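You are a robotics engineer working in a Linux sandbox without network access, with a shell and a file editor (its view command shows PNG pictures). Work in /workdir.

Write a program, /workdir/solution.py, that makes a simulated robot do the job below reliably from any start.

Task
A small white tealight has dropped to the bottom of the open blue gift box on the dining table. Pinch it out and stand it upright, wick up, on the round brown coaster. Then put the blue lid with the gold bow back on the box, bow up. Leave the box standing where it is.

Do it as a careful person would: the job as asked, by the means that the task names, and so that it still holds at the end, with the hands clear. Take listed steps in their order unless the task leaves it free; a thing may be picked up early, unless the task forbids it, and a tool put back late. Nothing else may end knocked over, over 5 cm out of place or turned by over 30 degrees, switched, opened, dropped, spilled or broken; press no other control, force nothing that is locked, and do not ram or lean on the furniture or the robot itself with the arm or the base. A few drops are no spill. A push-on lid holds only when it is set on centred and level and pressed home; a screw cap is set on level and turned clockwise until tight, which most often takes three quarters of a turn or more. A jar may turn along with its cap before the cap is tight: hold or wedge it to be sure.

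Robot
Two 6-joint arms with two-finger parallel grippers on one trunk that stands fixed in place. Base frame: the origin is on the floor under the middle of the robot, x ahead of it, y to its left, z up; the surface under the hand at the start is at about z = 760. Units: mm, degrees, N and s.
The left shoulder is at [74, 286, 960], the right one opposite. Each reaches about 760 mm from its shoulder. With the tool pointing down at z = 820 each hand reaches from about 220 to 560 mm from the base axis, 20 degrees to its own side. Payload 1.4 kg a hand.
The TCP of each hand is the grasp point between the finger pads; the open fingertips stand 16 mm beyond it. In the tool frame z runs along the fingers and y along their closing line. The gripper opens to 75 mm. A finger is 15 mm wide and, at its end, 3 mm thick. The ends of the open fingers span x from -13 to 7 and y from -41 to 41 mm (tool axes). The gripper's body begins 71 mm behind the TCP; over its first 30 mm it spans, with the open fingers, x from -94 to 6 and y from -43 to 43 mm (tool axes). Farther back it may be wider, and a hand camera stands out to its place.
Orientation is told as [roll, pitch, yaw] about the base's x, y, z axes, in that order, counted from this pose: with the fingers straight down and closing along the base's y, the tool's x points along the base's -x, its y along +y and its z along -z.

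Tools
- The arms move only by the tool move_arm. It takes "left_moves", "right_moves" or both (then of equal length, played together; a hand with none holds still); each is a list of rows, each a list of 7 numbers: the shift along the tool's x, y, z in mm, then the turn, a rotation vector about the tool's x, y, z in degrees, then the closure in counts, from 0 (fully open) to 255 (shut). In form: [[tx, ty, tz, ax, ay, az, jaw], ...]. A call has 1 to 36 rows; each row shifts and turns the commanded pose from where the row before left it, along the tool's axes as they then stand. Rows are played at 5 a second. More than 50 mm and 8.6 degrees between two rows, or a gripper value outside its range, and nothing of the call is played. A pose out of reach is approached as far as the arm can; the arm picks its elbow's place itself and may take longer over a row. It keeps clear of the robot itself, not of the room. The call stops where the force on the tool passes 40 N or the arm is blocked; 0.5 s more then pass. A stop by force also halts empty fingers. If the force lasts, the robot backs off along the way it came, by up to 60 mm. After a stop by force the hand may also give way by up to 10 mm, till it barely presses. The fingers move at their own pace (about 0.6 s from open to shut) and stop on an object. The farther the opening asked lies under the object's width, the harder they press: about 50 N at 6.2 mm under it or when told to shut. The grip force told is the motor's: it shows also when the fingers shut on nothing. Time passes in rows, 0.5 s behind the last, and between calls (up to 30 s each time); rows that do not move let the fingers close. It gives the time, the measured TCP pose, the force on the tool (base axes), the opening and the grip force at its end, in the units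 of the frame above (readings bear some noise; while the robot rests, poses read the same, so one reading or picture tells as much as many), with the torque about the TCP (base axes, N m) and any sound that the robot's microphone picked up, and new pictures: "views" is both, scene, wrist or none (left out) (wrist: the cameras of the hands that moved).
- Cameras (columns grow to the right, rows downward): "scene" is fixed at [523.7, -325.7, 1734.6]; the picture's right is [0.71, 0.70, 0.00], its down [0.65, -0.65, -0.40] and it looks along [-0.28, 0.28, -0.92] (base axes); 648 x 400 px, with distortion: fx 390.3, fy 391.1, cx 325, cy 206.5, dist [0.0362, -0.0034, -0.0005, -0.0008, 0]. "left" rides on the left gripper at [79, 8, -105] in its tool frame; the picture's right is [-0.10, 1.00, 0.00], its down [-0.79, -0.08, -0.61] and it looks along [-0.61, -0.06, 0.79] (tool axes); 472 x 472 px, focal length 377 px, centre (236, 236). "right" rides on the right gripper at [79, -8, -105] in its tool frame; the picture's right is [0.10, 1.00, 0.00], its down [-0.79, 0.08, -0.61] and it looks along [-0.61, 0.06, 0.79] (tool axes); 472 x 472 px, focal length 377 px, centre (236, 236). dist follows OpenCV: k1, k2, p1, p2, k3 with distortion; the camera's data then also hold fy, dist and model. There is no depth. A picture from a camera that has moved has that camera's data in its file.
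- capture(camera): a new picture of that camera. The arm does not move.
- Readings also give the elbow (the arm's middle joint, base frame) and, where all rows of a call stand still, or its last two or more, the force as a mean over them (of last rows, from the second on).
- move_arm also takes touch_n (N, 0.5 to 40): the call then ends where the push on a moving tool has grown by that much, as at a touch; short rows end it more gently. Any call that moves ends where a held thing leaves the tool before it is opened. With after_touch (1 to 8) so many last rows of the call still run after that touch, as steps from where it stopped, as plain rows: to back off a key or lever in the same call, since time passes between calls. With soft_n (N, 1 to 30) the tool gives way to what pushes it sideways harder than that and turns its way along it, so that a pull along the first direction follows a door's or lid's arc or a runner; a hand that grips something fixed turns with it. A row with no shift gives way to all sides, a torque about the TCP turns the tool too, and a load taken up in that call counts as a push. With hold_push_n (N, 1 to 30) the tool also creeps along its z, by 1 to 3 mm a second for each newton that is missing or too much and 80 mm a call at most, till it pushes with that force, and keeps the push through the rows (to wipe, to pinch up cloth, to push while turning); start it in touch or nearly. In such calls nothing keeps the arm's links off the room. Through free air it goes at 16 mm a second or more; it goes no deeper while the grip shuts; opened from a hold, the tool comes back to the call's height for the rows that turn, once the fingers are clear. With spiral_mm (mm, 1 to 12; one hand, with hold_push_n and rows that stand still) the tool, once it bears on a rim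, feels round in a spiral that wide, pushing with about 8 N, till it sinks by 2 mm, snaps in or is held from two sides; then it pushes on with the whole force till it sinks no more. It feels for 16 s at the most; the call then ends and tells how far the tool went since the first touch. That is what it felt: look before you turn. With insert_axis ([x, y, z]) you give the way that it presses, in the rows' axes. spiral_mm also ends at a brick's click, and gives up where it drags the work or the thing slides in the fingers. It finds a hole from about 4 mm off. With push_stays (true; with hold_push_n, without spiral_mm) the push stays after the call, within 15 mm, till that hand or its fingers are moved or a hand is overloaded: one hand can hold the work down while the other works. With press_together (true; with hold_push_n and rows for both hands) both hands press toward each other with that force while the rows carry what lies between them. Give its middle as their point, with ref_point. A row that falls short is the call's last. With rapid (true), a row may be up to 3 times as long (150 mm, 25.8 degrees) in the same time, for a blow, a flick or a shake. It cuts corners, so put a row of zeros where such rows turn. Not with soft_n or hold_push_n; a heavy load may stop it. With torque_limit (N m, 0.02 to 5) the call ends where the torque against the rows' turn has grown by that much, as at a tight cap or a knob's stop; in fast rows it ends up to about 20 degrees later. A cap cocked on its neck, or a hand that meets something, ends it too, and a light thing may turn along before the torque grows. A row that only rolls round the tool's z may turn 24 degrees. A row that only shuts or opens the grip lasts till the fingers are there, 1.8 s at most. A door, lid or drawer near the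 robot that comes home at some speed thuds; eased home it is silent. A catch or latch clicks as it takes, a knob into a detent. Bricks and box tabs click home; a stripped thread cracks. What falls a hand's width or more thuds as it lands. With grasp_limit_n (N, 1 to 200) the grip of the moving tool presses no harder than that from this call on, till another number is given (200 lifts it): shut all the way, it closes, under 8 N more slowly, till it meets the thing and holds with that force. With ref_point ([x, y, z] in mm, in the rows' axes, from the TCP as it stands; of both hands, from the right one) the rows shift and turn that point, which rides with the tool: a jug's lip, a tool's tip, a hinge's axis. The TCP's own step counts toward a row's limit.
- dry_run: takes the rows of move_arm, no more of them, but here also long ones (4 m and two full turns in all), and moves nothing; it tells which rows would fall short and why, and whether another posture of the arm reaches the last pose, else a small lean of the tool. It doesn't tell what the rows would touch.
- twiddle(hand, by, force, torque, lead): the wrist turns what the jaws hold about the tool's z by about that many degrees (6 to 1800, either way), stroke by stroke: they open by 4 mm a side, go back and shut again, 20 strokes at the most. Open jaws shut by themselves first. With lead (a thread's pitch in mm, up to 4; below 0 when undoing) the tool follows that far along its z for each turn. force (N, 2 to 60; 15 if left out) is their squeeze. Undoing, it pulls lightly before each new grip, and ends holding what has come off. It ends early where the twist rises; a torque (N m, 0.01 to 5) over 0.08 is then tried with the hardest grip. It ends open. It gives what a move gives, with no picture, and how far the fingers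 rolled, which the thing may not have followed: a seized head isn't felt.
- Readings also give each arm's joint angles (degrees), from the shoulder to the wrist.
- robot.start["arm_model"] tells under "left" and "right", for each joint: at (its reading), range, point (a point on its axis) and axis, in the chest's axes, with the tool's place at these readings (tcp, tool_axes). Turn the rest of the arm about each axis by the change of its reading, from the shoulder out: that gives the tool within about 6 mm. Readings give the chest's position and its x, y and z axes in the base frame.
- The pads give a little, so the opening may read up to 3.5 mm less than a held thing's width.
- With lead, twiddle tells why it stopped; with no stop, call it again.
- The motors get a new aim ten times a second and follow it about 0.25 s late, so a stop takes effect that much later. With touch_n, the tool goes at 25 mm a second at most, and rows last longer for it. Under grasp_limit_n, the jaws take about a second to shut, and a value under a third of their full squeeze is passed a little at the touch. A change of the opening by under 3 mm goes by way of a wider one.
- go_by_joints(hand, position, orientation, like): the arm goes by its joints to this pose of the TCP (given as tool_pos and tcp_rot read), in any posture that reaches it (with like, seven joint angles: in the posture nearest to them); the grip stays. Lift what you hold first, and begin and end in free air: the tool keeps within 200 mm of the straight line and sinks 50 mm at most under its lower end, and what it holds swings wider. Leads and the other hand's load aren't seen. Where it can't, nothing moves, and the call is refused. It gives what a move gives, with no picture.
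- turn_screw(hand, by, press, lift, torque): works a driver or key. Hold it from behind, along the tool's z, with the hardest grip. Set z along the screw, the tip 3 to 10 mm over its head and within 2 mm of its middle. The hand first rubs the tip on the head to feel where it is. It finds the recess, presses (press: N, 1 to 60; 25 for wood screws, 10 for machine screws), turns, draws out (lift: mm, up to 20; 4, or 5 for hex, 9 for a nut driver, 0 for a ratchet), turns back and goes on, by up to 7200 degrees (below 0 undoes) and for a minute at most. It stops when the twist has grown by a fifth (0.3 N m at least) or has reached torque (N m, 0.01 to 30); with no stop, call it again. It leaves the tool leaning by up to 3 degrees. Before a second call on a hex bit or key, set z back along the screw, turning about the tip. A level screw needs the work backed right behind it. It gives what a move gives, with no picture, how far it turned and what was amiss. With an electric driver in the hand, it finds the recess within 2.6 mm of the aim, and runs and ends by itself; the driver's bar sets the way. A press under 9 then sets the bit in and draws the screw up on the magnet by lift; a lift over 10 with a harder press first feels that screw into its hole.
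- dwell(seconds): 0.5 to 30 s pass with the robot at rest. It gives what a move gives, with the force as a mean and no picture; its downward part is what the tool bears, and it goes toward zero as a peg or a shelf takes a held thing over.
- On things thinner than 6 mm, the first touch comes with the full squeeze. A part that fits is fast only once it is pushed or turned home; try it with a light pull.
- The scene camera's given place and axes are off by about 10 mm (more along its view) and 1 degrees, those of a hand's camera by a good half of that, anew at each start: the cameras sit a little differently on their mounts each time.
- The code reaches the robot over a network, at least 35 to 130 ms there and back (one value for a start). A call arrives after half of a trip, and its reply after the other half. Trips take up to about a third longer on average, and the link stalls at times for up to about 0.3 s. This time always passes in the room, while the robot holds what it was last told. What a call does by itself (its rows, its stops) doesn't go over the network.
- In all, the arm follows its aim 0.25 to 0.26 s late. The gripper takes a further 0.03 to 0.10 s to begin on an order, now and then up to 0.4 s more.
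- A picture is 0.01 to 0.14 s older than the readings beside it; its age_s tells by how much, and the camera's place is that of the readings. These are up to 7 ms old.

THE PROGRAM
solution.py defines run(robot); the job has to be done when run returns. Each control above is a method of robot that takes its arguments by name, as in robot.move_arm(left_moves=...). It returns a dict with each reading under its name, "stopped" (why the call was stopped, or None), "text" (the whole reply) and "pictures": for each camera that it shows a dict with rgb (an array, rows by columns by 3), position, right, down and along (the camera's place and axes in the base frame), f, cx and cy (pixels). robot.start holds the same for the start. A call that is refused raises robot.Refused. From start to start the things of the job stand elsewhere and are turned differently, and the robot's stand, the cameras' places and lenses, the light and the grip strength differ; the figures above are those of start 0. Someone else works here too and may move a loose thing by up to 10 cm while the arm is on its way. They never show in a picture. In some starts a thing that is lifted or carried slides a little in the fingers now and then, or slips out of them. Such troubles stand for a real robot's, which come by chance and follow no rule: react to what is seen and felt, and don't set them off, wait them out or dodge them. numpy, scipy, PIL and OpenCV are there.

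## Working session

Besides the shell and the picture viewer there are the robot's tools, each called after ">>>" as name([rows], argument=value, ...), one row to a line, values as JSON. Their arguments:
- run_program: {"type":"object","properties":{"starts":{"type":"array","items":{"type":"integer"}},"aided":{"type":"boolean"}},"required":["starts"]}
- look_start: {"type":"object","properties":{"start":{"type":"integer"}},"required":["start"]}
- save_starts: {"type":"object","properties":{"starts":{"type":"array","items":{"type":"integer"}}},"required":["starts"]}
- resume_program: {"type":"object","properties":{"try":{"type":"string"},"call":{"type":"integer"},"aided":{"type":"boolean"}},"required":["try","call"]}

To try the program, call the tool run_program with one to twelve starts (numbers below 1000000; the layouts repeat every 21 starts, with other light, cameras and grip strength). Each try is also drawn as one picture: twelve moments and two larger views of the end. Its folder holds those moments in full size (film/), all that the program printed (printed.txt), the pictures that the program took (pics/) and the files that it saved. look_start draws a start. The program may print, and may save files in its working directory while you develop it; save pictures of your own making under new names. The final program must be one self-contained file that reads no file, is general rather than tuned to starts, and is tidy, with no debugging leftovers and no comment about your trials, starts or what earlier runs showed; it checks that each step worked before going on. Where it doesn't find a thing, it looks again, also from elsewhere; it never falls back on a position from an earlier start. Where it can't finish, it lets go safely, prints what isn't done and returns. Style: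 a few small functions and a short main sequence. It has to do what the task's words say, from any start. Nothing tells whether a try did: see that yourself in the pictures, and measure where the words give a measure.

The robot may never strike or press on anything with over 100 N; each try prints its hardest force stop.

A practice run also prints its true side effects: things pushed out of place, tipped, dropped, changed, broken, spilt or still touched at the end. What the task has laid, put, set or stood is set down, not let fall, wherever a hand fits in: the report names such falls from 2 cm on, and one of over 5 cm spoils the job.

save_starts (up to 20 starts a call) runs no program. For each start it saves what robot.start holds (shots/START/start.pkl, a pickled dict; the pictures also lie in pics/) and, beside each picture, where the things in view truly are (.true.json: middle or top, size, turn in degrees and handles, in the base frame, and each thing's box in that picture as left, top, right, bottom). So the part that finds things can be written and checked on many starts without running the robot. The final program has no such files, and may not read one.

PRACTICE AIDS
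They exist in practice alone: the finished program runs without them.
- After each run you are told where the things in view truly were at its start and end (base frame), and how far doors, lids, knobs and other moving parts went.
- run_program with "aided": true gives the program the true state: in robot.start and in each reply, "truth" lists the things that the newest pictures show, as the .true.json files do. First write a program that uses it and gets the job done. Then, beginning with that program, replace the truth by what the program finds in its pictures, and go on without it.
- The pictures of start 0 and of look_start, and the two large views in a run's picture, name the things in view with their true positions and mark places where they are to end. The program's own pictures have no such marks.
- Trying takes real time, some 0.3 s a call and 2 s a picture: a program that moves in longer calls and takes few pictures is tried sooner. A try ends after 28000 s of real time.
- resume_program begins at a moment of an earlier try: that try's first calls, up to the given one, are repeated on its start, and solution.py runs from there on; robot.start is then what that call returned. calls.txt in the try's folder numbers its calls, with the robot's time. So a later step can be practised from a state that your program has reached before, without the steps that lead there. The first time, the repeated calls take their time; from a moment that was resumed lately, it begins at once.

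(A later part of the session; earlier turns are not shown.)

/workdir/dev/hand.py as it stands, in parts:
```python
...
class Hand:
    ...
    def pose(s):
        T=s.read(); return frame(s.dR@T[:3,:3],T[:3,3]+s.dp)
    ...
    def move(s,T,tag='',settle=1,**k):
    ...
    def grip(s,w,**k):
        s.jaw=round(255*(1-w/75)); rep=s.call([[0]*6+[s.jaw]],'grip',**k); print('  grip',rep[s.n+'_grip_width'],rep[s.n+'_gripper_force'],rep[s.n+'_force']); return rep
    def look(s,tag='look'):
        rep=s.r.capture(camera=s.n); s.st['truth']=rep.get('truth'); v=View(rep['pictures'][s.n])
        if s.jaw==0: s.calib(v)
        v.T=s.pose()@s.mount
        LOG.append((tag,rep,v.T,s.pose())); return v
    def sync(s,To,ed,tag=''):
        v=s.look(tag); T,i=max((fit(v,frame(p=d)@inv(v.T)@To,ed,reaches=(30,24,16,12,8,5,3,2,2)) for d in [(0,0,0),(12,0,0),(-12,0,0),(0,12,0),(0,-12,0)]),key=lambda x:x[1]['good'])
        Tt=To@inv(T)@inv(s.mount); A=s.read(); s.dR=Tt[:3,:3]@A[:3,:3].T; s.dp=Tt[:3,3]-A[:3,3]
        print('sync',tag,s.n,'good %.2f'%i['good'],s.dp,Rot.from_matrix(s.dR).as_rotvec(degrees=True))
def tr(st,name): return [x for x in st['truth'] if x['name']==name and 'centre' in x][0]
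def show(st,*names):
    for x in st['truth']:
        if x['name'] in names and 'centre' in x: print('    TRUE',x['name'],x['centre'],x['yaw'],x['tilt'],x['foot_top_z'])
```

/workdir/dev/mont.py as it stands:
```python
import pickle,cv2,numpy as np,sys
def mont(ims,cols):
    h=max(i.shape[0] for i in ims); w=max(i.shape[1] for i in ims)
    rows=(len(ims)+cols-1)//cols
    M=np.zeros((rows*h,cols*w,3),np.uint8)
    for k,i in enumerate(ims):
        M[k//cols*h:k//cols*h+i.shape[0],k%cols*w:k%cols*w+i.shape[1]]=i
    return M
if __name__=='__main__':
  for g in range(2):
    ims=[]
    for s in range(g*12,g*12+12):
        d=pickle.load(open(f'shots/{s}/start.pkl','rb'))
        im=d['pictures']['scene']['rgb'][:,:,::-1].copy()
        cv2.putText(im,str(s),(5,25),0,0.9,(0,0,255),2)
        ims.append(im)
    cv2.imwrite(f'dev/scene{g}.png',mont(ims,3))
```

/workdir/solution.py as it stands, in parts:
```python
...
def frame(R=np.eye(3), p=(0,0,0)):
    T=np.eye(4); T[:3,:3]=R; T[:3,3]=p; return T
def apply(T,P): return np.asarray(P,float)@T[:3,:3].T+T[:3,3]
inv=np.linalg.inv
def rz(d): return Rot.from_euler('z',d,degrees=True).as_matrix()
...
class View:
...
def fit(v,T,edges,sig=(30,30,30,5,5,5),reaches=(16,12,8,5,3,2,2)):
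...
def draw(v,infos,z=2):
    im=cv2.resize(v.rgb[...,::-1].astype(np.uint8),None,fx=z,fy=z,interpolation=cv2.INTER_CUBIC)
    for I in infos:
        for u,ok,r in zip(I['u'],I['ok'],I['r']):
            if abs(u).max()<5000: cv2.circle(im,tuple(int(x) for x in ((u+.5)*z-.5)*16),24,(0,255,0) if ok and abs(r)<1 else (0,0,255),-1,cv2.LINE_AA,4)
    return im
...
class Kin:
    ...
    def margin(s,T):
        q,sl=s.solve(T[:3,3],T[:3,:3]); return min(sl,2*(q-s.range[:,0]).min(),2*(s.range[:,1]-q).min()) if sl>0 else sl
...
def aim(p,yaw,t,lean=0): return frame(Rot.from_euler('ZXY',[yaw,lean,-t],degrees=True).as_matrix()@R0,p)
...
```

```bash
cd /workdir; cat > dev/t7.py <<'E'
import sys,pickle,itertools; sys.path.insert(0,'/workdir')
from solution import *
st=pickle.load(open('shots/0/start.pkl','rb')); K={h:Kin(st,h) for h in ('left','right')}
def line(*P,n=8): return np.vstack([np.linspace(a,b,n) for a,b in zip(P,P[1:])])
def hull(w):
    h=w/2
    side=np.vstack([line((6,h+3,16),(6,h+8,-10),(6,h+14,-26),(6,h+26,-52),(6,h+26,-68)),line((-7,h+3,16),(-26,h+7,-5),(-60,h+21,-42),(-94,h+26,-52),(-94,h+26,-68)),line((6,h+26,-52),(-94,h+26,-52),n=14),line((6,43,-120),(6,43,-71),(-94,43,-71),(-94,43,-101))])
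    return np.vstack([side,side*[1,-1,1]])
ROD=np.vstack([line((6,y,-98),(70,y,-98),n=16) for y in (-14,14)])
def clear(T,w):
    P=hull(w)@T[:,:3,:3].transpose(0,2,1)+T[:,None,:3,3]; s=63-abs(P[...,:2]).max(-1); e=P[...,2]-97
    c=np.where(e>0,np.hypot(np.maximum(s,0),e),s).min(1)
    P=ROD@T[:,:3,:3].transpose(0,2,1)+T[:,None,:3,3]; s=abs(64-abs(P[...,:2]).max(-1)); e=P[...,2]-97
    return np.minimum(c,np.hypot(s,np.maximum(e,0)).min(1)-2)
C=list(itertools.product(range(-135,136,15),range(-10,46,5),(-8,0,8),(-4,0,4)))
T0=np.array([frame(p=rz(y)[:,0]*s)@aim([0,0,12.5+abs(l)*.1],y,t,l)@frame(p=[2,0,-12]) for y,t,l,s in C])
for b in [(417,0),(470,-127),(520,-247),(520,-50),(536,0),(570,237)]:
    print(b)
    for x in (43,35,25,12,0,-12,-25,-35,-43):
        row=[]
        for y in (43,35,25,12,0,-12,-25,-35,-43):
            T=frame(p=[x,y,0])@T0; c=clear(T,46); best=None
            for i in np.argsort(-c):
                if any(min(k.margin(frame(p=[*b,760+z])@T[i]) for z in (0,100))>8 for k in K.values()): best=i; break
            row.append('%3d'%c[best])
        print(' '.join(row))
E
time python dev/t7.py
```

```text
(417, 0)
 -9  -3  -1   0   0   0  -1  -3  -9
 -3  -3  -1   0   0   0  -1  -3  -3
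  0  -1   0   0   0   0   0  -1   0
 11  11   9   8   4   8   9  11  11
 11  11  10  10   7  10  10  11  11
 11  11   9   8  10   8   9  11  11
  0  -1   0   9  10   9   0  -1   0
 -3  -3  -1  11  11  11  -1  -3  -3
 -9  -5   0  11  12  11   0  -5  -9
(470, -127)
-11  -3  -1   0   0   0  -1  -3  -9
 -3  -3  -1   0   0   0  -1  -3  -3
 -1  -1   0   0   0   0   0  -1   0
 11   9   5   2   4   8   9  11  11
 11  11   5   4   7  10  10  11  11
 11   9   5   8  10   8   9  11  11
  0  -1   0   9  10   9  -1  -1   0
 -3  -3  -1  11  11  11  -1  -7  -7
 -9  -5   0  11  12  11   0  -5  -9
(520, -247)
-11  -3  -1   0   0   0  -1  -3 -10
 -3  -3  -1   0   0   0  -1  -3  -3
  0  -1   0   0   0   0   0  -1   0
 11  11   9   8   4   8   9  11  11
 11  11  10  10   7  10  10  11  11
  2   2   2   8  10   8   2   2   2
 -1  -1  -1   9  10   9  -1  -1  -1
 -9  -7  -1  11  11  11  -1  -7 -10
 -9  -5   0  11  12  11   0  -5  -9
(520, -50)
-11  -3  -1   0   0   0  -1  -3 -11
 -3  -3  -1   0   0   0  -1  -3  -3
 -1  -1   0   0   0   0   0  -1  -1
  0   0   0   1   4   8   9  11   8
  0   0   0   4   7  10   3   3   3
  0   0   0   8  10   8   2   2   1
 -3  -3  -1   9  10   9  -2 -11 -11
-12 -11  -1  11   8   2  -1 -11 -12
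-11 -11  -1   8   2   1  -1 -11 -19
(536, 0)
-11  -3  -1   0   0   0  -1  -3 -11
 -3  -3  -1   0   0   0  -1  -3  -3
 -1  -1   0   0   0   0   0  -1  -1
  0   0   0   2   1   2   0   0   0
  0   0   1   4   6   4   1   0   0
  0   0   0   8   6   8   0   0   0
 -5  -5  -2   2   1   2  -2  -5  -5
-15 -12  -8  -3   0  -3  -8 -12 -15
-20 -16 -11  -7  -7  -7 -11 -16 -20
(570, 237)
-10  -3  -1   0   0   0  -1  -3 -11
 -3  -3  -1   0   0   0  -1  -3  -3
  0  -1   0   0   0   0   0  -1   0
 11  11   9   8   4   6   9  11  11
  3   3   2   4   7   4   2   3   3
 -6   1   2   8  10   8   0   2   2
-10  -9  -1   9  10   9  -1  -9 -10
-17 -10  -1   8  11  11  -1  -8 -12
-16 -11  -1   8   8   8  -1 -11 -16
real	0m15.237s
user	0m14.219s
sys	0m1.132s
```

```bash
cd /workdir; cat > dev/t8.py <<'E'
import sys,pickle; sys.path.insert(0,'/workdir'); sys.path.insert(0,'dev')
from solution import *
from mont import *
LOG=pickle.load(open('runs/004_start0/log.pkl','rb'))
for i,l in enumerate(LOG): print(i,l[0],list(l[1].get('pictures',{})),len(l),l[1].get('right_tool_pos'))
E
python dev/t8.py | head -40
```

```text
0 park [] 2 [322.6, -225.4, 1013.3]
1 look [] 2 [414.6, -129.8, 931.6]
2  ['right'] 4 None
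3 look [] 2 [455.2, -125.7, 907.6]
4  ['right'] 4 None
5 pre [] 2 [464.9, -128.5, 866.7]
6 pre [] 2 [466.2, -127.9, 882.2]
7 pre [] 2 [466.2, -128.6, 881.6]
8 pre [] 2 [465.2, -128.8, 881.8]
9 look ['right'] 4 None
10 obs [] 2 [465.3, -128.8, 881.9]
11  ['left'] 4 None
12 down [] 2 [470.2, -126.3, 834.7]
13 down [] 2 [466.6, -128.8, 828.2]
14 down [] 2 [466.4, -128.6, 827.3]
15 look ['left'] 4 None
16 down [] 2 [471.4, -126.1, 790.3]
17 down [] 2 [472.3, -125.7, 789.8]
18 down [] 2 [472.8, -125.6, 789.4]
19 look ['left'] 4 None
20 look ['right'] 4 None
21 grip [] 2 [466.2, -126.5, 777.9]
22 look ['right'] 4 None
23 up [] 2 [461.1, -131.4, 878.3]
24 look ['right'] 4 None
25 look ['left'] 4 None
26 over [] 2 [333.5, -382.7, 904.6]
27 look ['right'] 4 None
28 over [] 2 [326.4, -380.8, 822.1]
29 over [] 2 [325.3, -381.9, 817.8]
30 look ['right'] 4 None
31 set [] 2 [326.2, -382.4, 778.8]
32 look ['right'] 4 None
33 grip [] 2 [329.3, -384.6, 780.1]
34 look ['right'] 4 None
35 up [] 2 [320.0, -382.2, 891.0]
36 look ['right'] 4 None
37 grip [] 2 [320.8, -382.3, 891.9]
38 look [] 2 [320.9, -382.3, 892.0]
39  ['left'] 4 None
```

```bash
cd /workdir; cat > dev/e5.py <<'E'
def run(robot):
  st=dict(robot.start); L,R=Hand(robot,'left',st),Hand(robot,'right',st)
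  up=lambda z:frame(p=[0,0,z])
  def box():
    x=tr(st,'gift box'); return frame(rz(x['yaw']+90),[*x['centre'][:2],760])
  try:
    Tb=box(); b=Tb[:3,3]*[1,1,0]
    H,O=R,L
    O.move(aim([300,330*O.kin.side,960],0,15),'park',0)
    H.move(aim(b+[-40,0,910],0,20),'look',0); H.sync(Tb,box_edges)
    H.grip(46)
    H.move(aim(b+[0,0,850],0,28),'pose',1)
    for az,d,z,t in [(100,340,1000,55),(140,340,960,58),(75,330,980,58)]:
        cam=b+rz(az)@[d,0,z]; T=aim([0,0,0],az+180,t); T[:3,3]=cam-(T@O.mount)[:3,3]; print('obs margin',O.kin.margin(T),T[:3,3])
        if O.kin.margin(T)>0: O.move(T,'obs',0); O.sync(Tb,box_edges); v=O.look(); LOG.append(('pair',v,H.pose()))
    O.move(aim([300,330*O.kin.side,960],0,15),'park',0)
    H.grip(0)
    for t,x in [(25,40),(35,30),(42,35),(50,35),(58,40)]:
        H.move(aim(b+[x,0,900],0,t),'in',0)
        for z in (850,830,810,795,785,778,770):
            H.move(aim(b+[x,30*0,z],0,t),'t%d z%d'%(t,z),0,step=10)
        H.look(); show(st,'gift box','tealight')
        H.move(aim(b+[x,0,900],0,t),'out',0); b=box()[:3,3]*[1,1,0]
  finally: pickle.dump(LOG,open('log.pkl','wb')) if 0 else pickle.dump([(l[1].rgb,l[1].T,l[1].f,l[1].c,l[2]) for l in LOG if l[0]=='pair'],open('pairs.pkl','wb'))
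E
sed -i 's/for t,x in \[(25,40),/for t,x in [/' dev/e5.py
cat dev/vis.py dev/kin.py dev/hand.py dev/e5.py > solution.py
```

```text
(no output)
```

>>> run_program(starts=[5], aided=true)

```text
start 5: the program ran to its end; ended at 55 s after 54 calls; force stops 0; side effects: none; picture: runs/008_start5/film.png
truly, at the start (base frame, mm): tealight middle [417.0, 0.0, 772.0], turned -90.0 degrees; coaster top [332.0, -233.0, 766.0], turned -38.0 degrees; box lid middle [345.0, 329.0, 786.0], turned -116.0 degrees; gift box middle [417.0, 0.0, 808.0], turned -90.0 degrees; napkin ring middle [267.0, -120.0, 774.0], turned -90.0 degrees; coaster middle [332.0, -233.0, 763.0], turned -38.0 degrees
truly, at the end (base frame, mm): coaster top [332.0, -233.0, 766.0], turned -38.0 degrees; box lid middle [345.0, 329.0, 786.0], turned -116.0 degrees; gift box middle [436.0, 1.0, 808.0], turned -91.0 degrees; napkin ring middle [267.0, -120.0, 774.0], turned -90.0 degrees; coaster middle [332.0, -233.0, 763.0], turned -38.0 degrees; deer figurine middle [715.0, 176.0, 845.0], turned 118.0 degrees; jar lid middle [642.0, 450.0, 816.0], turned -10.0 degrees; small snowy fir tree middle [735.0, 324.0, 950.0], turned -115.0 degrees
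 -0.1] F [0.8, 0.3, 3.4] w 0.0
  t42 z830 right t 29.2 err [1.4 1.1 2. ] [-0.  -0.4 -0.2] F [-0.2, 0.4, 1.5] w 0.0
  t42 z810 right t 30.3 err [ 1.4 -0.1  1.3] [-0.  -0.4 -0.2] F [-0.9, 0.0, 2.1] w 0.0
  t42 z795 right t 31.3 err [1.3 0.4 2.4] [0.1 0.  0.1] F [-0.9, 0.3, 2.1] w 0.0
  t42 z785 right t 32.0 err [0.8 1.1 2.4] [ 0.1 -0.1  0.1] F [-0.1, -0.3, 2.4] w 0.0
  t42 z778 right t 32.8 err [2.  1.4 5.7] [ 0.3 -0.4  0.1] F [0.2, -0.6, 3.7] w 0.0
  t42 z770 right t 33.6 err [ 1.6  3.5 11.5] [ 0.5 -0.6  0.2] F [-4.5, -3.3, 6.8] w 0.0
    TRUE tealight [419.0, 1.0, 772.0] -90.0 0 [764.0, 781.0]
    TRUE gift box [419.0, 1.0, 808.0] -90.0 0 [759.0, 857.0]
  out right t 35.2 err [ 0.1 -0.8 -2.6] [-0.2  0.2  0.1] F [-0.9, -0.8, -2.3] w 0.0
  in right t 36.0 err [-0.5  1.  -3. ] [-0.   0.3  0.3] F [5.7, 5.3, 0.0] w 0.0
  t50 z850 right t 37.7 err [0.2 1.3 0.2] [-0.  -0.4  0. ] F [1.9, 3.8, 1.3] w 0.0
  t50 z830 right t 38.9 err [1.2 0.9 1. ] [ 0.  -0.2 -0. ] F [-1.2, 0.8, 2.4] w 0.0
  t50 z810 right t 40.0 err [0.9 1.2 0.7] [ 0.  -0.2 -0. ] F [-0.4, 0.6, 1.4] w 0.0
  t50 z795 right t 41.1 err [0.3 0.1 0.3] [-0.  -0.1  0. ] F [-3.2, -2.5, 2.7] w 0.0
  t50 z785 right t 42.1 err [0.9 0.9 0.3] [-0.  -0.1  0. ] F [-0.3, 0.3, 1.5] w 0.0
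  t50 z778 right t 42.8 err [2.1 2.2 6. ] [ 0.4 -0.5 -0. ] F [-3.0, -1.9, 4.2] w 0.0
  t50 z770 right t 43.6 err [ 4.2  4.5 10.5] [ 1.  -1.1  0. ] F [-2.4, -0.9, 5.1] w 0.0
    TRUE tealight [425.0, 1.0, 772.0] -90.0 0 [764.0, 781.0]
    TRUE gift box [425.0, 1.0, 808.0] -90.0 0 [760.0, 857.0]
  out right t 45.3 err [ 1.9  0.3 -1.7] [-0.1  0.2  0.1] F [-2.9, -2.4, -3.5] w 0.0
  in right t 46.3 err [ 0.7  1.  -0.7] [-0.1  0.1 -0.1] F [2.0, 2.6, 0.1] w 0.0
  t58 z850 right t 48.0 err [1.1 1.5 1.5] [-0.1 -0.3  0.1] F [-1.0, -0.9, 2.2] w 0.0
  t58 z830 right t 49.2 err [1.8 1.1 0.7] [-0.2 -0.1 -0. ] F [1.1, 0.2, 0.7] w 0.0
  t58 z810 right t 50.3 err [1.  0.3 0.7] [-0.  -0.2  0. ] F [-0.7, -0.1, 2.0] w 0.0
  t58 z795 right t 51.3 err [0.4 0.4 0.8] [-0.  -0.1  0. ] F [-0.8, 0.4, 2.6] w 0.0
  t58 z785 right t 52.3 err [2.3 2.3 5.5] [ 0.5 -0.7  0.1] F [-1.6, -1.0, 4.2] w 0.0
  t58 z778 right t 53.0 err [1.6 2.3 4.1] [ 0.5 -0.6  0.1] F [-0.8, -0.6, 2.9] w 0.0
  t58 z770 right t 53.8 err [2.5 3.3 7.6] [ 0.7 -0.9  0.2] F [-0.6, -0.2, 5.3] w 0.0
    TRUE tealight [435.0, 2.0, 772.0] -91.0 0 [764.0, 781.0]
    TRUE gift box [436.0, 1.0, 808.0] -91.0 0 [760.0, 857.0]
  out right t 55.4 err [ 0.9 -0.  -1.4] [0.2 0.6 0.1] F [-0.5, -1.0, -4.0] w 0.0
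```

```bash
cd /workdir; cat > dev/t8.py <<'E'
import sys,pickle; sys.path.insert(0,'/workdir'); sys.path.insert(0,'dev')
from solution import *
from mont import *
ims=[]
def line(*P,n=8): return np.vstack([np.linspace(a,b,n) for a,b in zip(P,P[1:])])
def hull(w):
    h=w/2
    side=np.vstack([line((6,h+3,16),(6,h+8,-10),(6,h+14,-26),(6,h+26,-52),(6,h+26,-68)),line((-7,h+3,16),(-26,h+7,-5),(-60,h+21,-42),(-94,h+26,-52),(-94,h+26,-68)),line((6,h+26,-52),(-94,h+26,-52),n=14),line((6,43,-120),(6,43,-71),(-94,43,-71),(-94,43,-101))])
    return np.vstack([side,side*[1,-1,1]])
for rgb,T,f,c,P in pickle.load(open('runs/008_start5/pairs.pkl','rb')):
    im=cv2.resize(np.clip(255*(rgb[...,::-1]/255)**.6,0,255).astype(np.uint8),None,fx=2,fy=2,interpolation=cv2.INTER_CUBIC)
    for pts,col in ((hull(46),(0,255,0)),(line((6,-8,-105),(79,-8,-105),n=16),(0,0,255))):
        Q=apply(inv(T)@P,pts); u=(Q[:,:2]/Q[:,2:]*f+c)*2
        for x in u: cv2.circle(im,(int(x[0]),int(x[1])),2,col,-1)
    ims.append(im[::-1,::-1].copy())
cv2.imwrite('dev/w.png',mont(ims[:2],2))
E
python dev/t8.py; grep -E "t35|t42" runs/008_start5/printed.txt
```

```text
  t35 z850 right t 18.1 err [0.6 0.4 1.1] [ 0.3 -0.5  0. ] F [0.0, 1.4, 2.0] w 0.0
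  t35 z830 right t 19.3 err [1.2 0.3 1.7] [-0.  -0.1 -0.1] F [0.0, 0.0, 1.1] w 0.0
  t35 z810 right t 20.4 err [0.7 0.2 1.7] [ 0.1 -0.3  0.1] F [1.2, 0.7, 2.7] w 0.0
  t35 z795 right t 21.4 err [1.2 0.9 1.9] [ 0.2 -0.3  0. ] F [-1.5, 0.6, 0.8] w 0.0
  t35 z785 right t 22.4 err [1.7 0.9 1.3] [ 0.1 -0.2 -0. ] F [1.3, 1.9, 1.2] w 0.0
  t35 z778 right t 23.1 err [0.9 0.5 0.9] [-0.  -0.1  0. ] F [0.3, -0.6, 1.6] w 0.0
  t35 z770 right t 23.9 err [1.9 2.1 7.7] [ 0.2 -0.4 -0. ] F [0.0, 1.6, 4.0] w 0.0
  t42 z850 right t 28.0 err [0.6 2.2 2.1] [-0.1 -0.4 -0.1] F [0.8, 0.3, 3.4] w 0.0
  t42 z830 right t 29.2 err [1.4 1.1 2. ] [-0.  -0.4 -0.2] F [-0.2, 0.4, 1.5] w 0.0
  t42 z810 right t 30.3 err [ 1.4 -0.1  1.3] [-0.  -0.4 -0.2] F [-0.9, 0.0, 2.1] w 0.0
  t42 z795 right t 31.3 err [1.3 0.4 2.4] [0.1 0.  0.1] F [-0.9, 0.3, 2.1] w 0.0
  t42 z785 right t 32.0 err [0.8 1.1 2.4] [ 0.1 -0.1  0.1] F [-0.1, -0.3, 2.4] w 0.0
  t42 z778 right t 32.8 err [2.  1.4 5.7] [ 0.3 -0.4  0.1] F [0.2, -0.6, 3.7] w 0.0
  t42 z770 right t 33.6 err [ 1.6  3.5 11.5] [ 0.5 -0.6  0.2] F [-4.5, -3.3, 6.8] w 0.0
```

View /workdir/dev/w.png

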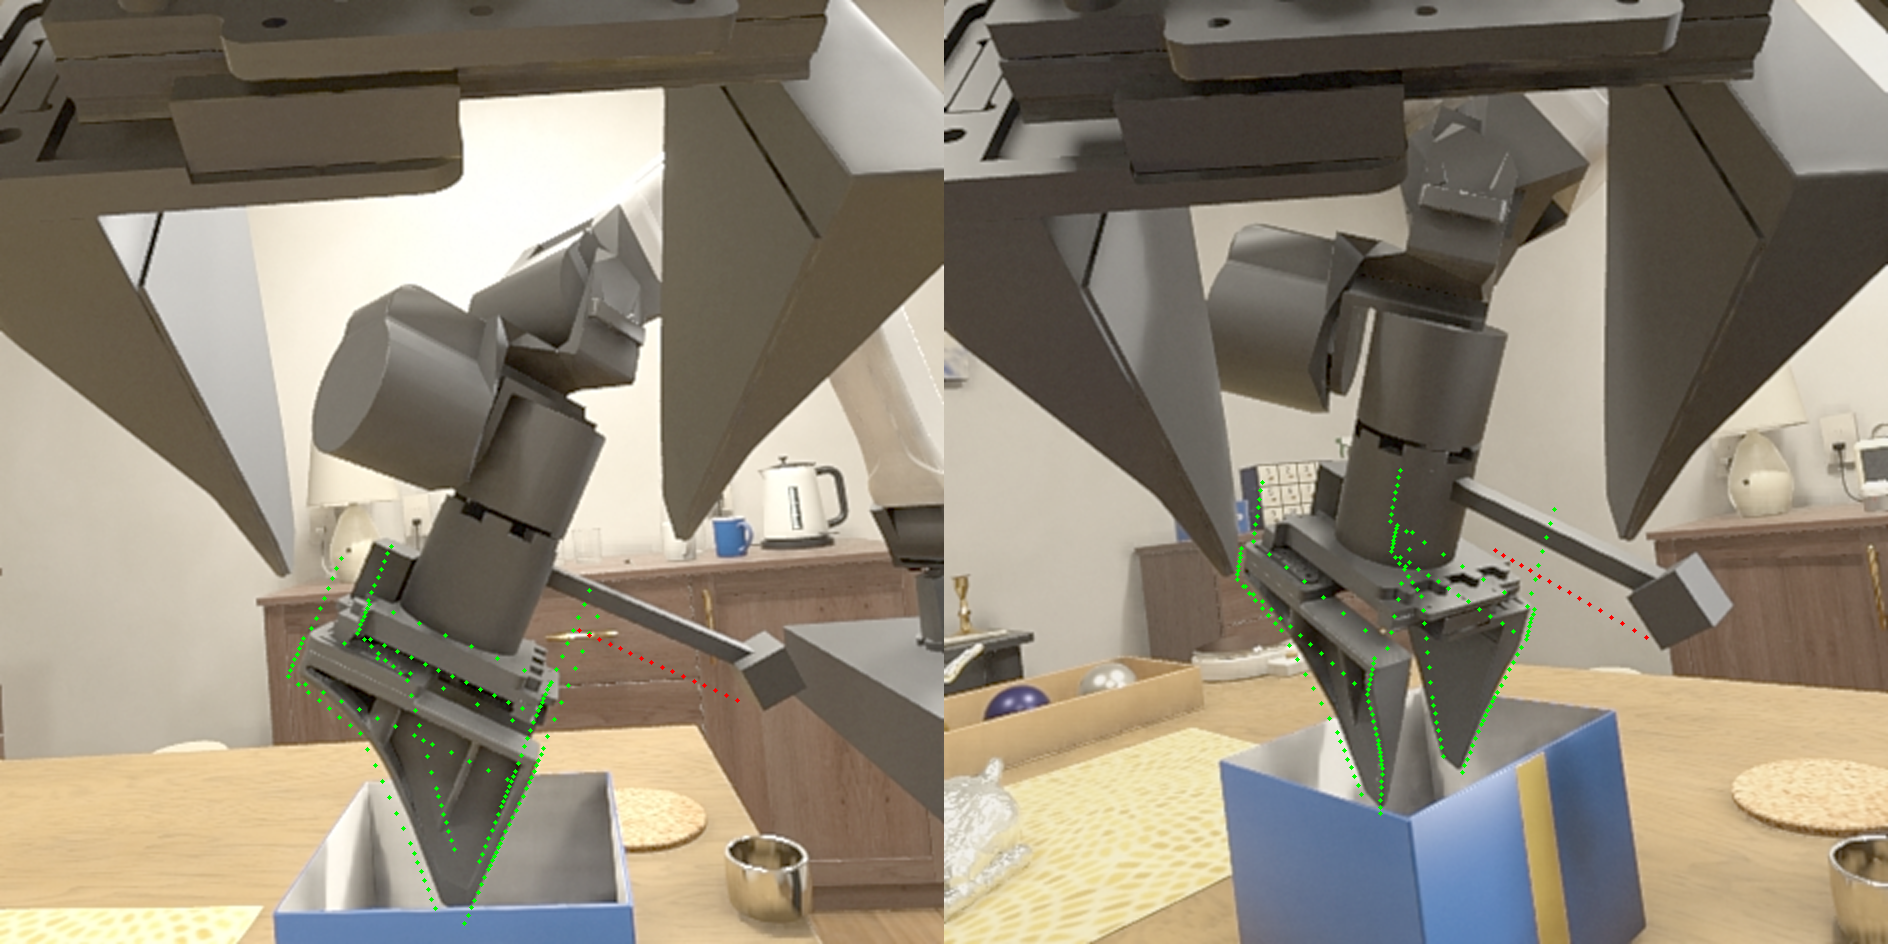

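```bash
cd /workdir; cat > dev/t9.py <<'E'
import sys,pickle; sys.path.insert(0,'/workdir'); sys.path.insert(0,'dev')
from solution import *
from mont import *
ims=[]
for s in (4,2):
    LOG=pickle.load(open(f'runs/007_start{s}/log.pkl','rb')); prev=None
    for l in LOG[:70]:
        if len(l)==4 and prev in('on','look'):
            rep=l[1]; v=View(list(rep['pictures'].values())[0]); v.T=l[2]; x=tr(rep,'gift box'); Tb=frame(rz(x['yaw']+90),[*x['centre'][:2],760])
            T,i=fit(v,inv(v.T)@Tb,box_edges,sig=(20,20,20,1,1,1)); Tt=Tb@inv(T)@inv(v.T)@l[3]
            print(s,prev,'good %.2f'%i['good'],i['ins'].sum(),'pose',l[3][:3,3],'true-pose',Tt[:3,3]-l[3][:3,3],Rot.from_matrix(Tt[:3,:3]@l[3][:3,:3].T).as_rotvec(degrees=True),i['sd'])
            if s==4: ims.append(draw(v,[i],1)[::-1,::-1].copy())
        prev=l[0] if len(l)==2 else None
cv2.imwrite('dev/w.png',mont(ims[:12],4))
E
python dev/t9.py
```

```text
4 look good 0.22 90 pose [ 462.4 -246.9  921.9] true-pose [-7.  -4.6 -3.9] [-0.9  0.3  2. ] [1.5 1.2 1.4 0.7 1.  0.6]
4 look good 0.87 61 pose [ 506.8 -246.9  901.8] true-pose [-0.6  1.2 -2.3] [-0.2 -0.1  0. ] [0.1 0.2 0.1 0.2 0.1 0.1]
4 on good 0.40 42 pose [ 517.4 -246.6  799.3] true-pose [-0.2 -3.  -0.6] [-0.4  0.  -0.3] [ 0.1 10.2  0.4  0.1  0.3  0.2]
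4 look good 0.94 62 pose [ 504.8 -248.   900.8] true-pose [-0.5  0.7  0.3] [-0.2  0.1  0.1] [0.1 0.2 0.1 0.2 0.1 0.1]
4 on good 1.00 35 pose [ 522.3 -243.2  800.8] true-pose [ 0.5  0.2 -3.5] [-0.3  0.9 -0. ] [12.7 15.5  0.   0.   0.   1. ]
4 look good 0.94 62 pose [ 504.3 -245.4  900.8] true-pose [-0.2 -1.6  0.1] [ 0.2 -0.  -0.2] [0.1 0.2 0.1 0.2 0.1 0.1]
4 on good 0.00 36 pose [ 526.  -247.1  802.5] true-pose [ 0. -0. -0.] [-0.  0. -0.] [20. 20. 20.  1.  1.  1.]
4 look good 0.94 62 pose [ 504.8 -247.1  901.1] true-pose [-0.1  1.6 -0.2] [-0.1 -0.   0.3] [0.1 0.2 0.1 0.2 0.1 0.1]
4 on good 0.00 25 pose [ 542.1 -244.7  802.7] true-pose [0. 0. 0.] [ 0.  0. -0.] [20. 20. 20.  1.  1.  1.]
4 look good 0.93 61 pose [ 505.5 -247.   901.9] true-pose [-0.2  0.4 -0.2] [-0.  -0.1 -0.1] [0.2 0.2 0.1 0.1 0.1 0.1]
4 on good 0.00 24 pose [ 549.5 -243.5  802.6] true-pose [0. 0. 0.] [-0. -0. -0.] [20. 20. 20.  1.  1.  1.]
4 look good 0.94 62 pose [ 505.3 -247.6  899.8] true-pose [-0.4 -0.1  0.3] [0.1 0.2 0.1] [0.1 0.2 0.1 0.1 0.1 0.1]
4 on good 0.00 25 pose [ 554.8 -244.1  805.3] true-pose [ 0. -0.  0.] [ 0.  0. -0.] [20. 20. 20.  1.  1.  1.]
2 look good 0.80 90 pose [461.4 161.7 920.7] true-pose [-0.8  7.2 -5.1] [ 1.6  3.7 -0.9] [0.1 0.2 0.1 0.1 0.1 0.1]
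2 look good 0.86 59 pose [508.1 161.9 902.2] true-pose [-0.9 -2.1 -1.3] [-0.2 -0.  -0.3] [0.2 0.3 0.1 0.2 0.1 0.1]
2 on good 0.51 39 pose [517.7 161.6 799. ] true-pose [ 0.5  2.9 -0.6] [0.2 0.1 0.2] [0.5 1.4 0.1 0.1 0.1 0.7]
2 look good 0.89 61 pose [504.8 161.2 901.9] true-pose [ 0.7  2.4 -0.1] [0.  0.1 0.2] [0.2 0.2 0.1 0.2 0.1 0.1]
2 on good 0.58 36 pose [522.6 158.5 799.6] true-pose [ 0.2 -0.1 -1.6] [ 0.2  0.3 -0. ] [20.  20.   0.   0.1  0.   1. ]
2 look good 0.89 61 pose [504.2 162.3 902. ] true-pose [-0.6 -1.9 -0.1] [ 0.1  0.1 -0.1] [0.2 0.2 0.1 0.2 0.1 0.1]
2 on good 0.00 29 pose [527.9 155.6 801. ] true-pose [0. 0. 0.] [-0. -0.  0.] [20. 20. 20.  1.  1.  1.]
2 look good 0.92 61 pose [504.5 162.  900.8] true-pose [-0.2 -0.6  0.2] [-0.   0.  -0.1] [0.2 0.2 0.1 0.2 0.1 0.1]
2 on good 0.00 26 pose [545.2 150.7 802.1] true-pose [ 0. -0.  0.] [0. 0. 0.] [20. 20. 20.  1.  1.  1.]
2 look good 0.89 61 pose [504.8 161.3 900.8] true-pose [0.2 0.6 0. ] [-0.   0.   0.2] [0.2 0.2 0.1 0.2 0.1 0.1]
2 on good 0.00 24 pose [551.4 149.2 802. ] true-pose [ 0.  0. -0.] [-0. -0.  0.] [20. 20. 20.  1.  1.  1.]
2 look good 0.92 61 pose [505.4 161.6 900.2] true-pose [-0.2 -0.4 -0.4] [-0.  -0.  -0.2] [0.2 0.2 0.1 0.2 0.1 0.1]
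2 on good 0.00 25 pose [554.8 147.8 802.7] true-pose [0. 0. 0.] [-0.  0.  0.] [20. 20. 20.  1.  1.  1.]
2 look good 0.90 69 pose [505.5 161.4 899.7] true-pose [0.8 0.2 0.2] [ 0.   0.  -0.1] [0.1 0.2 0.1 0.1 0.1 0.1]
numpy/_core/fromnumeric.py:3860: RuntimeWarning: Mean of empty slice.
  return _methods._mean(a, axis=axis, dtype=dtype,
numpy/_core/_methods.py:144: RuntimeWarning: invalid value encountered in scalar divide
  ret = ret.dtype.type(ret / rcount)
```

View /workdir/dev/w.png

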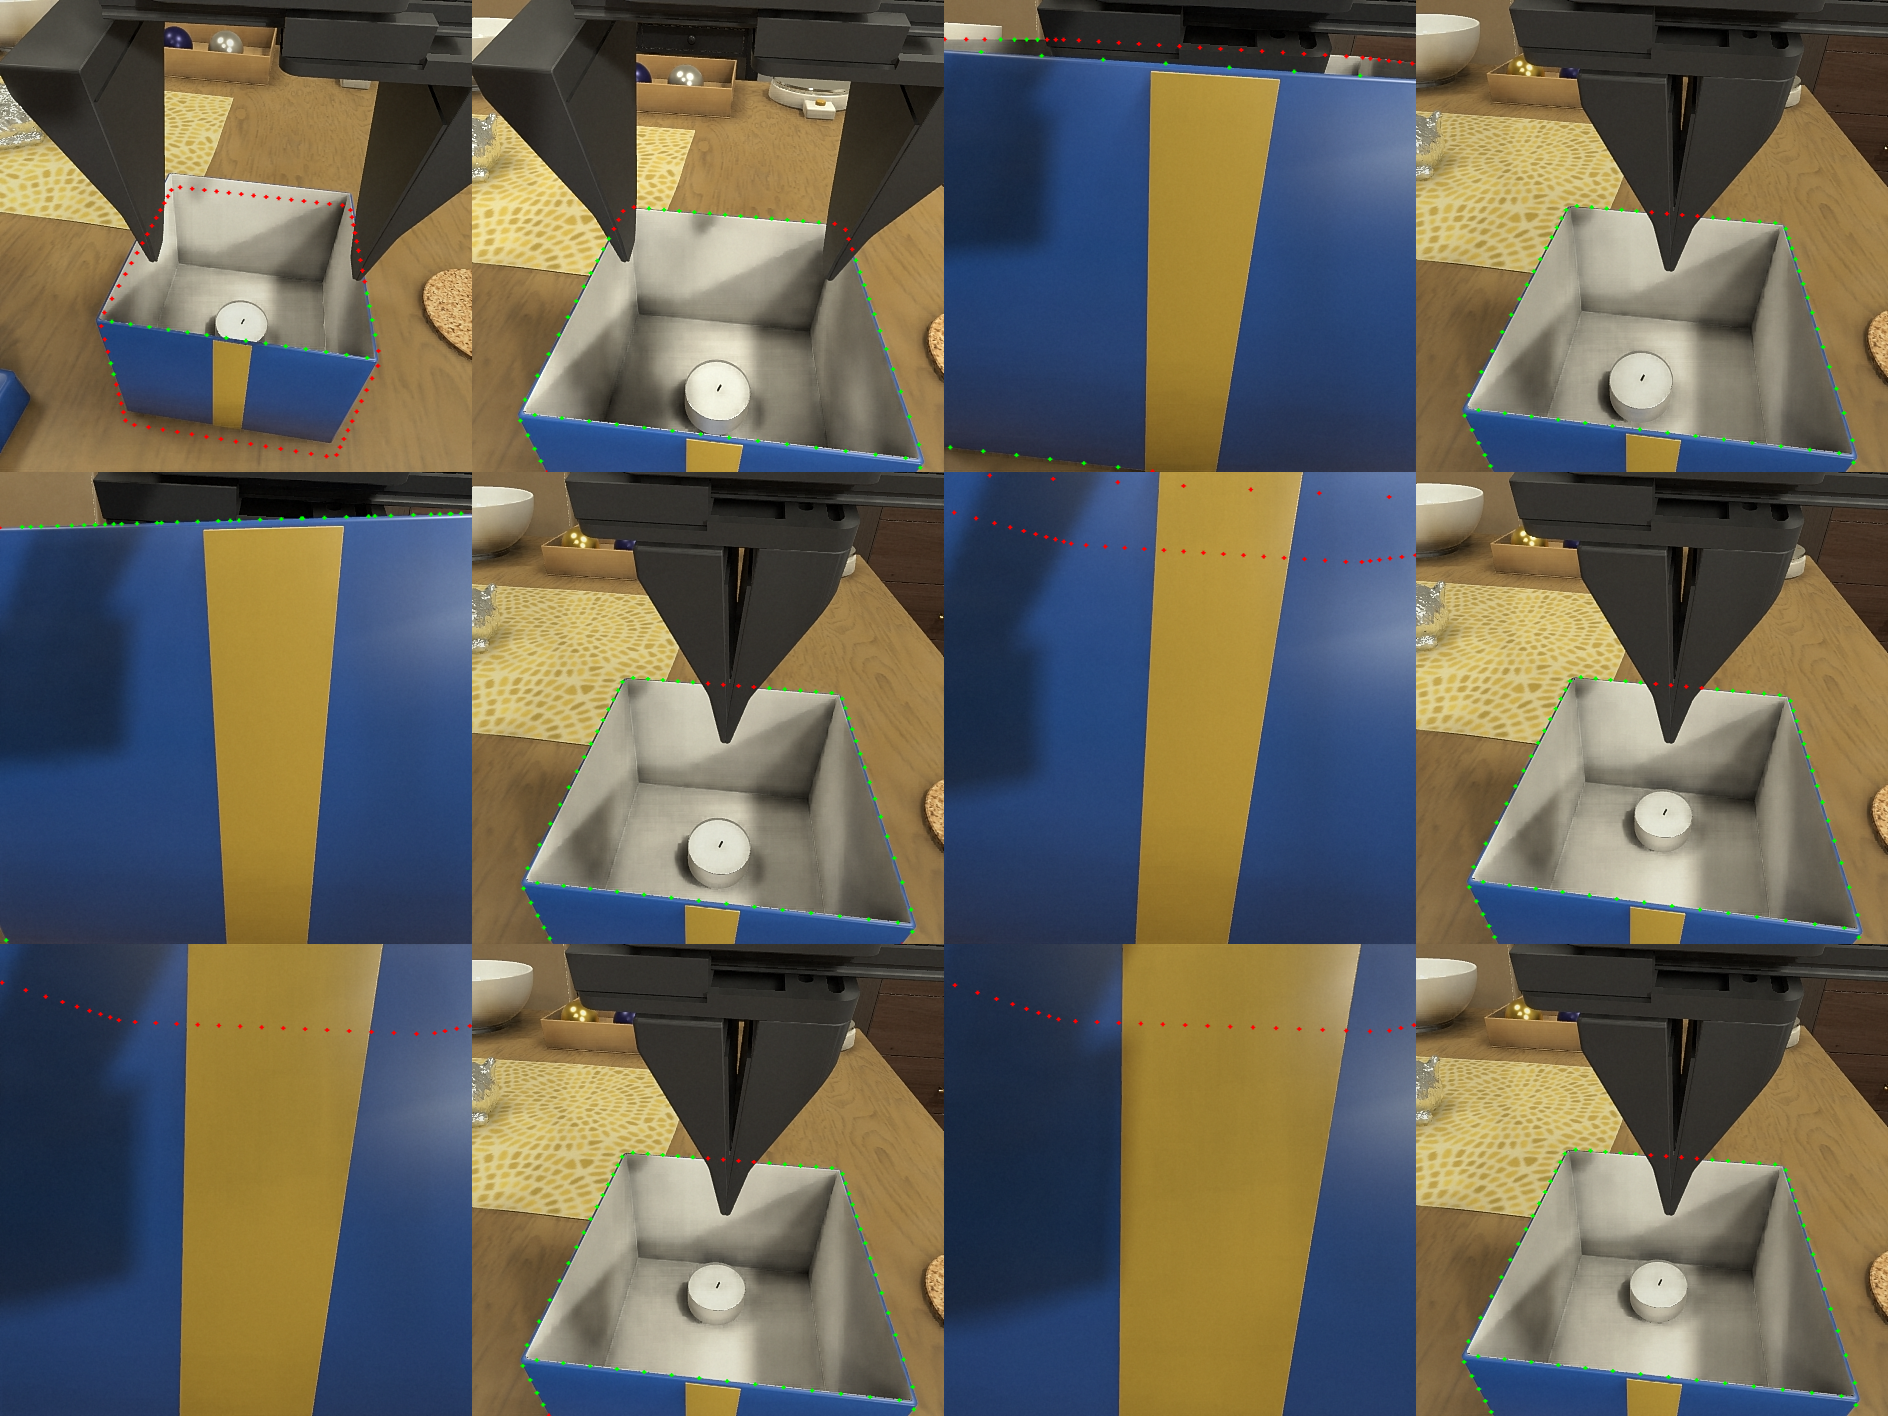

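```bash
cd /workdir; cat > dev/t7.py <<'E'
import sys,pickle,itertools; sys.path.insert(0,'/workdir')
from solution import *
st=pickle.load(open('shots/0/start.pkl','rb')); K={h:Kin(st,h) for h in ('left','right')}
def line(*P,n=8): return np.vstack([np.linspace(a,b,n) for a,b in zip(P,P[1:])])
def hull(w):
    h=w/2
    side=np.vstack([line((6,h+3,16),(6,h+8,-10),(6,h+14,-26),(6,h+26,-52),(6,h+26,-68)),line((-7,h+3,16),(-26,h+7,-5),(-60,h+18,-42),(-94,h+26,-54),(-94,h+26,-68)),line((6,h+26,-52),(-94,h+26,-54),n=14),line((6,43,-85),(6,43,-71),(-94,43,-71),(-94,43,-101)),line((6,43,-85),(-20,25,-90),(-20,25,-150))])
    return np.vstack([side,side*[1,-1,1]])
ROD=np.vstack([line((-10,y,-121),(80,y,-121),(80,y,-104),n=16) for y in (-12,12)])
def clear(T,w):
    P=hull(w)@T[:,:3,:3].transpose(0,2,1)+T[:,None,:3,3]; s=63-abs(P[...,:2]).max(-1); e=P[...,2]-97
    c=np.maximum(s,e).min(1)
    P=ROD@T[:,:3,:3].transpose(0,2,1)+T[:,None,:3,3]; s=abs(64-abs(P[...,:2]).max(-1)); e=P[...,2]-97
    return np.minimum(c,np.maximum(s-4,e).min(1))
C=list(itertools.product(range(-135,136,15),range(-10,46,5),(-8,0,8),(-4,0,4)))
T0=np.array([frame(p=rz(y)[:,0]*s)@aim([0,0,12.5+abs(l)*.1],y,t,l)@frame(p=[2,0,-12]) for y,t,l,s in C])
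C=list(itertools.product(range(-90,91,15),range(-10,46,5),(-20,-10,0,10,20)))
T1=np.array([aim([0,0,21],y,t,l)@frame(p=[-3,0,-16]) for y,t,l in C])
for b in [(417,0),(470,-127),(520,-247),(520,-50),(536,0),(570,237)]:
    print(b)
    for x in (43,35,25,12,0,-12,-25,-35,-43):
        row=[]
        for TT,w,sh in((T0,46,0),(T1,8,6)):
          for y in (43,35,25,12,0,-12,-25,-35,-43):
            p=np.array([x,y,0]); p=p*(1-sh/max(np.hypot(x,y),6))
            T=frame(p=p)@TT; c=clear(T,w); best=None
            for i in np.argsort(-c):
                if any(min(k.margin(frame(p=[*b,760+z])@T[i]) for z in (0,90))>5 for k in K.values()): best=i; break
            row.append('%3d'%c[best])
          row.append(' | ')
        print(' '.join(row))
E
time python dev/t7.py
```

```text
(417, 0)
 -6  -3  -2   1   1   1  -2  -3  -6  |   11  10   9  10   9  10   9  10  11  | 
 -3  -2  -1   3   5   3  -1  -2  -3  |   10  10  11  12  13  12  11  10  10  | 
  0  -1   3   9  10   9   3  -1   0  |   10  11  11  14  19  14  11  11  10  | 
 11  11   9  10  14  10   9  11  11  |   10  12  14  12  15  12  14  12  10  | 
 11  11  10  13  11  13  10  11  11  |    9  13  19  15  17  15  19  13   9  | 
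 11  11   9  10  10  10   9  11  11  |    9  10  14  12  13  12  14  10   9  | 
  0  -1   3   9   9   9   3  -1   0  |   10  11  11  13  14  13  11  11  10  | 
 -3  -2  -1  11  11  11  -1  -2  -3  |   10  10  11  12   9  12  11  10  10  | 
 -6  -4   0  11  12  11   0  -4  -6  |   11  10  10  10   9  10  10  10  11  | 
(470, -127)
 -6  -3  -2   1   1   1  -2  -3  -6  |   11   6   8  10   9  10   9  10  11  | 
 -3  -2  -1   3   5   3  -1  -2  -3  |   10  10  11  12  13  12  11  10  10  | 
 -1  -1   3   9  10   9   3  -1   0  |   10  11  11  14  19  14  11  11  10  | 
 11  11   9   9  14  10   9  11  11  |   10  12  14  12  15  12  14  12  10  | 
 11  11  10  13  11  10   9  11  11  |    9  13  19  15  17  14  14  11   9  | 
 11  11   9  10  10  10   9  11  11  |    9  10  14  12  13  12  13  10   9  | 
  0  -1   3   9   9   9  -1  -1   0  |   10  11  11  13  14  13  10  10  10  | 
 -3  -3  -1  11  11  11  -1  -7  -7  |   10  10  11  12   9  10  10  10  10  | 
 -9  -5   0  11  12  11   0  -5  -9  |   11  10  10  10   9   9  10  10  11  | 
(520, -247)
 -6  -3  -2   1   1   1  -2  -3  -6  |   11  10   9  10   9  10   9  10  11  | 
 -3  -2  -1   3   5   3  -1  -2  -3  |   10  10  11  12  13  12  11  10  10  | 
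  0  -1   3   9  10   9   3  -1   0  |   10  11  11  14  19  14  11  11  10  | 
 11  11   9  10  14  10   9  11  11  |   10  12  14  12  15  12  14  12  10  | 
 11  11  10  13  11  13  10  11  11  |    9  13  19  15  17  15  19  12   9  | 
 11   9   9  10  10  10   9  11  11  |    9  10  13  12  13  12  13  10   9  | 
  0  -1  -1   9   9   9  -1  -1   0  |   10  11  11  10  13  10  10  10  10  | 
 -9  -7  -1  11  11  11  -1  -7  -9  |   10  10   9   9   9  10  10  10  10  | 
 -9  -5   0  11  12  11   0  -5  -9  |   11  10  10   9   9   9  10  10  11  | 
(520, -50)
 -6  -3  -2   1   1   1  -2  -3  -6  |    5   6   8  10   9  10   9  10  11  | 
 -3  -2  -1   3   5   3  -1  -2  -3  |    6   8  11  12  13  12  11  10  10  | 
 -2  -1   3   9  10   9   3  -1   0  |    8  11  11  14  19  14  11  11  10  | 
  1   3   9   9  14  10   9  11  11  |   10  12  14  12  15  12  14  12  10  | 
  1   5  10  13  11  10   9   3   3  |    9  13  19  15  17  14  14  11   9  | 
  1   3   9  10  10  10   2   2   2  |    9  10  14  12  13  12  13  10   8  | 
 -3  -3  -1   9   9   9  -1  -5  -5  |    9  11  11  12  13  10  10  10  10  | 
 -3  -3  -1  11   7   3  -1 -10 -12  |   10  10   9   8   9   9   9   5   6  | 
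-10 -10  -1   7   4   1  -1 -11 -17  |   11  10  10   9   8   8  10   5   5  | 
(536, 0)
 -6  -3  -2   1   1   1  -2  -3  -6  |    4  10   9  10   9  10   9  10   4  | 
 -3  -2  -1   3   5   3  -1  -2  -3  |   10  10  11  12  13  12  11  10  10  | 
 -2  -1   3   9  10   9   3  -1  -2  |    9  11  11  14  19  14  11  11   9  | 
  0   3   9   9  14   9   9   3   0  |   10  12  14  12  15  12  14  12  10  | 
  0   3   8  10  11  10   8   3   0  |    9  11  14  14  10  10  14  11   9  | 
  0   1   7  10   6  10   7   1   0  |    9   9  10  11  12  11  10   9   9  | 
 -5  -5  -2   2   2   2  -2  -5  -5  |    9   8   8   7   5   7   8   8   9  | 
-12 -10  -6   0   0   0  -6 -10 -12  |    2   4   9   6   5   6   9   4   2  | 
-17 -12  -6  -5  -3  -5  -6 -12 -17  |    3   4   4   0   0   0   4   4   3  | 
(570, 237)
 -6  -3  -2   1   1   1  -2  -3  -6  |   11  10   9  10   9  10   9  10  11  | 
 -3  -2  -1   3   5   3  -1  -2  -3  |   10  10  11  12  13  12  11  10  10  | 
  0  -1   3   9  10   9   3  -1   0  |   10  11  11  14  19  14  11  11  10  | 
 11  11   9  10  14  10   9  11  11  |   10  12  13  12  15  12  14  12  10  | 
  3   3   2  10  11  12  10   5   3  |    9  10  14  14  17  14  14  10   9  | 
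  2   2   2  10  10  10   2   2   2  |    8  10  13  12  13  12  13  10   9  | 
-10  -8  -1   9   9   9  -1  -8  -8  |   10  10  10  10  13  10  10  10  10  | 
-12  -8  -1  11  11  11  -1  -8 -12  |   10  10   9   9   9   9   9  10  10  | 
-15 -11  -1   7   7   8  -1 -10 -14  |    6  10  10   9   9   9  10  10  11  | 
real	0m21.124s
user	0m20.179s
sys	0m1.102s
```

```bash
cd /workdir; python - <<'E'
import sys,glob; sys.path.insert(0,'dev')
from mont import *
ims=[]
for s in range(12):
    im=cv2.imread(f'shots/{s}/pics/000_scene.png'); cv2.putText(im,str(s),(5,25),0,0.8,(0,0,255),2); ims.append(im)
cv2.imwrite('dev/w.png',mont(ims,3))
E
```

```text
(no output)
```

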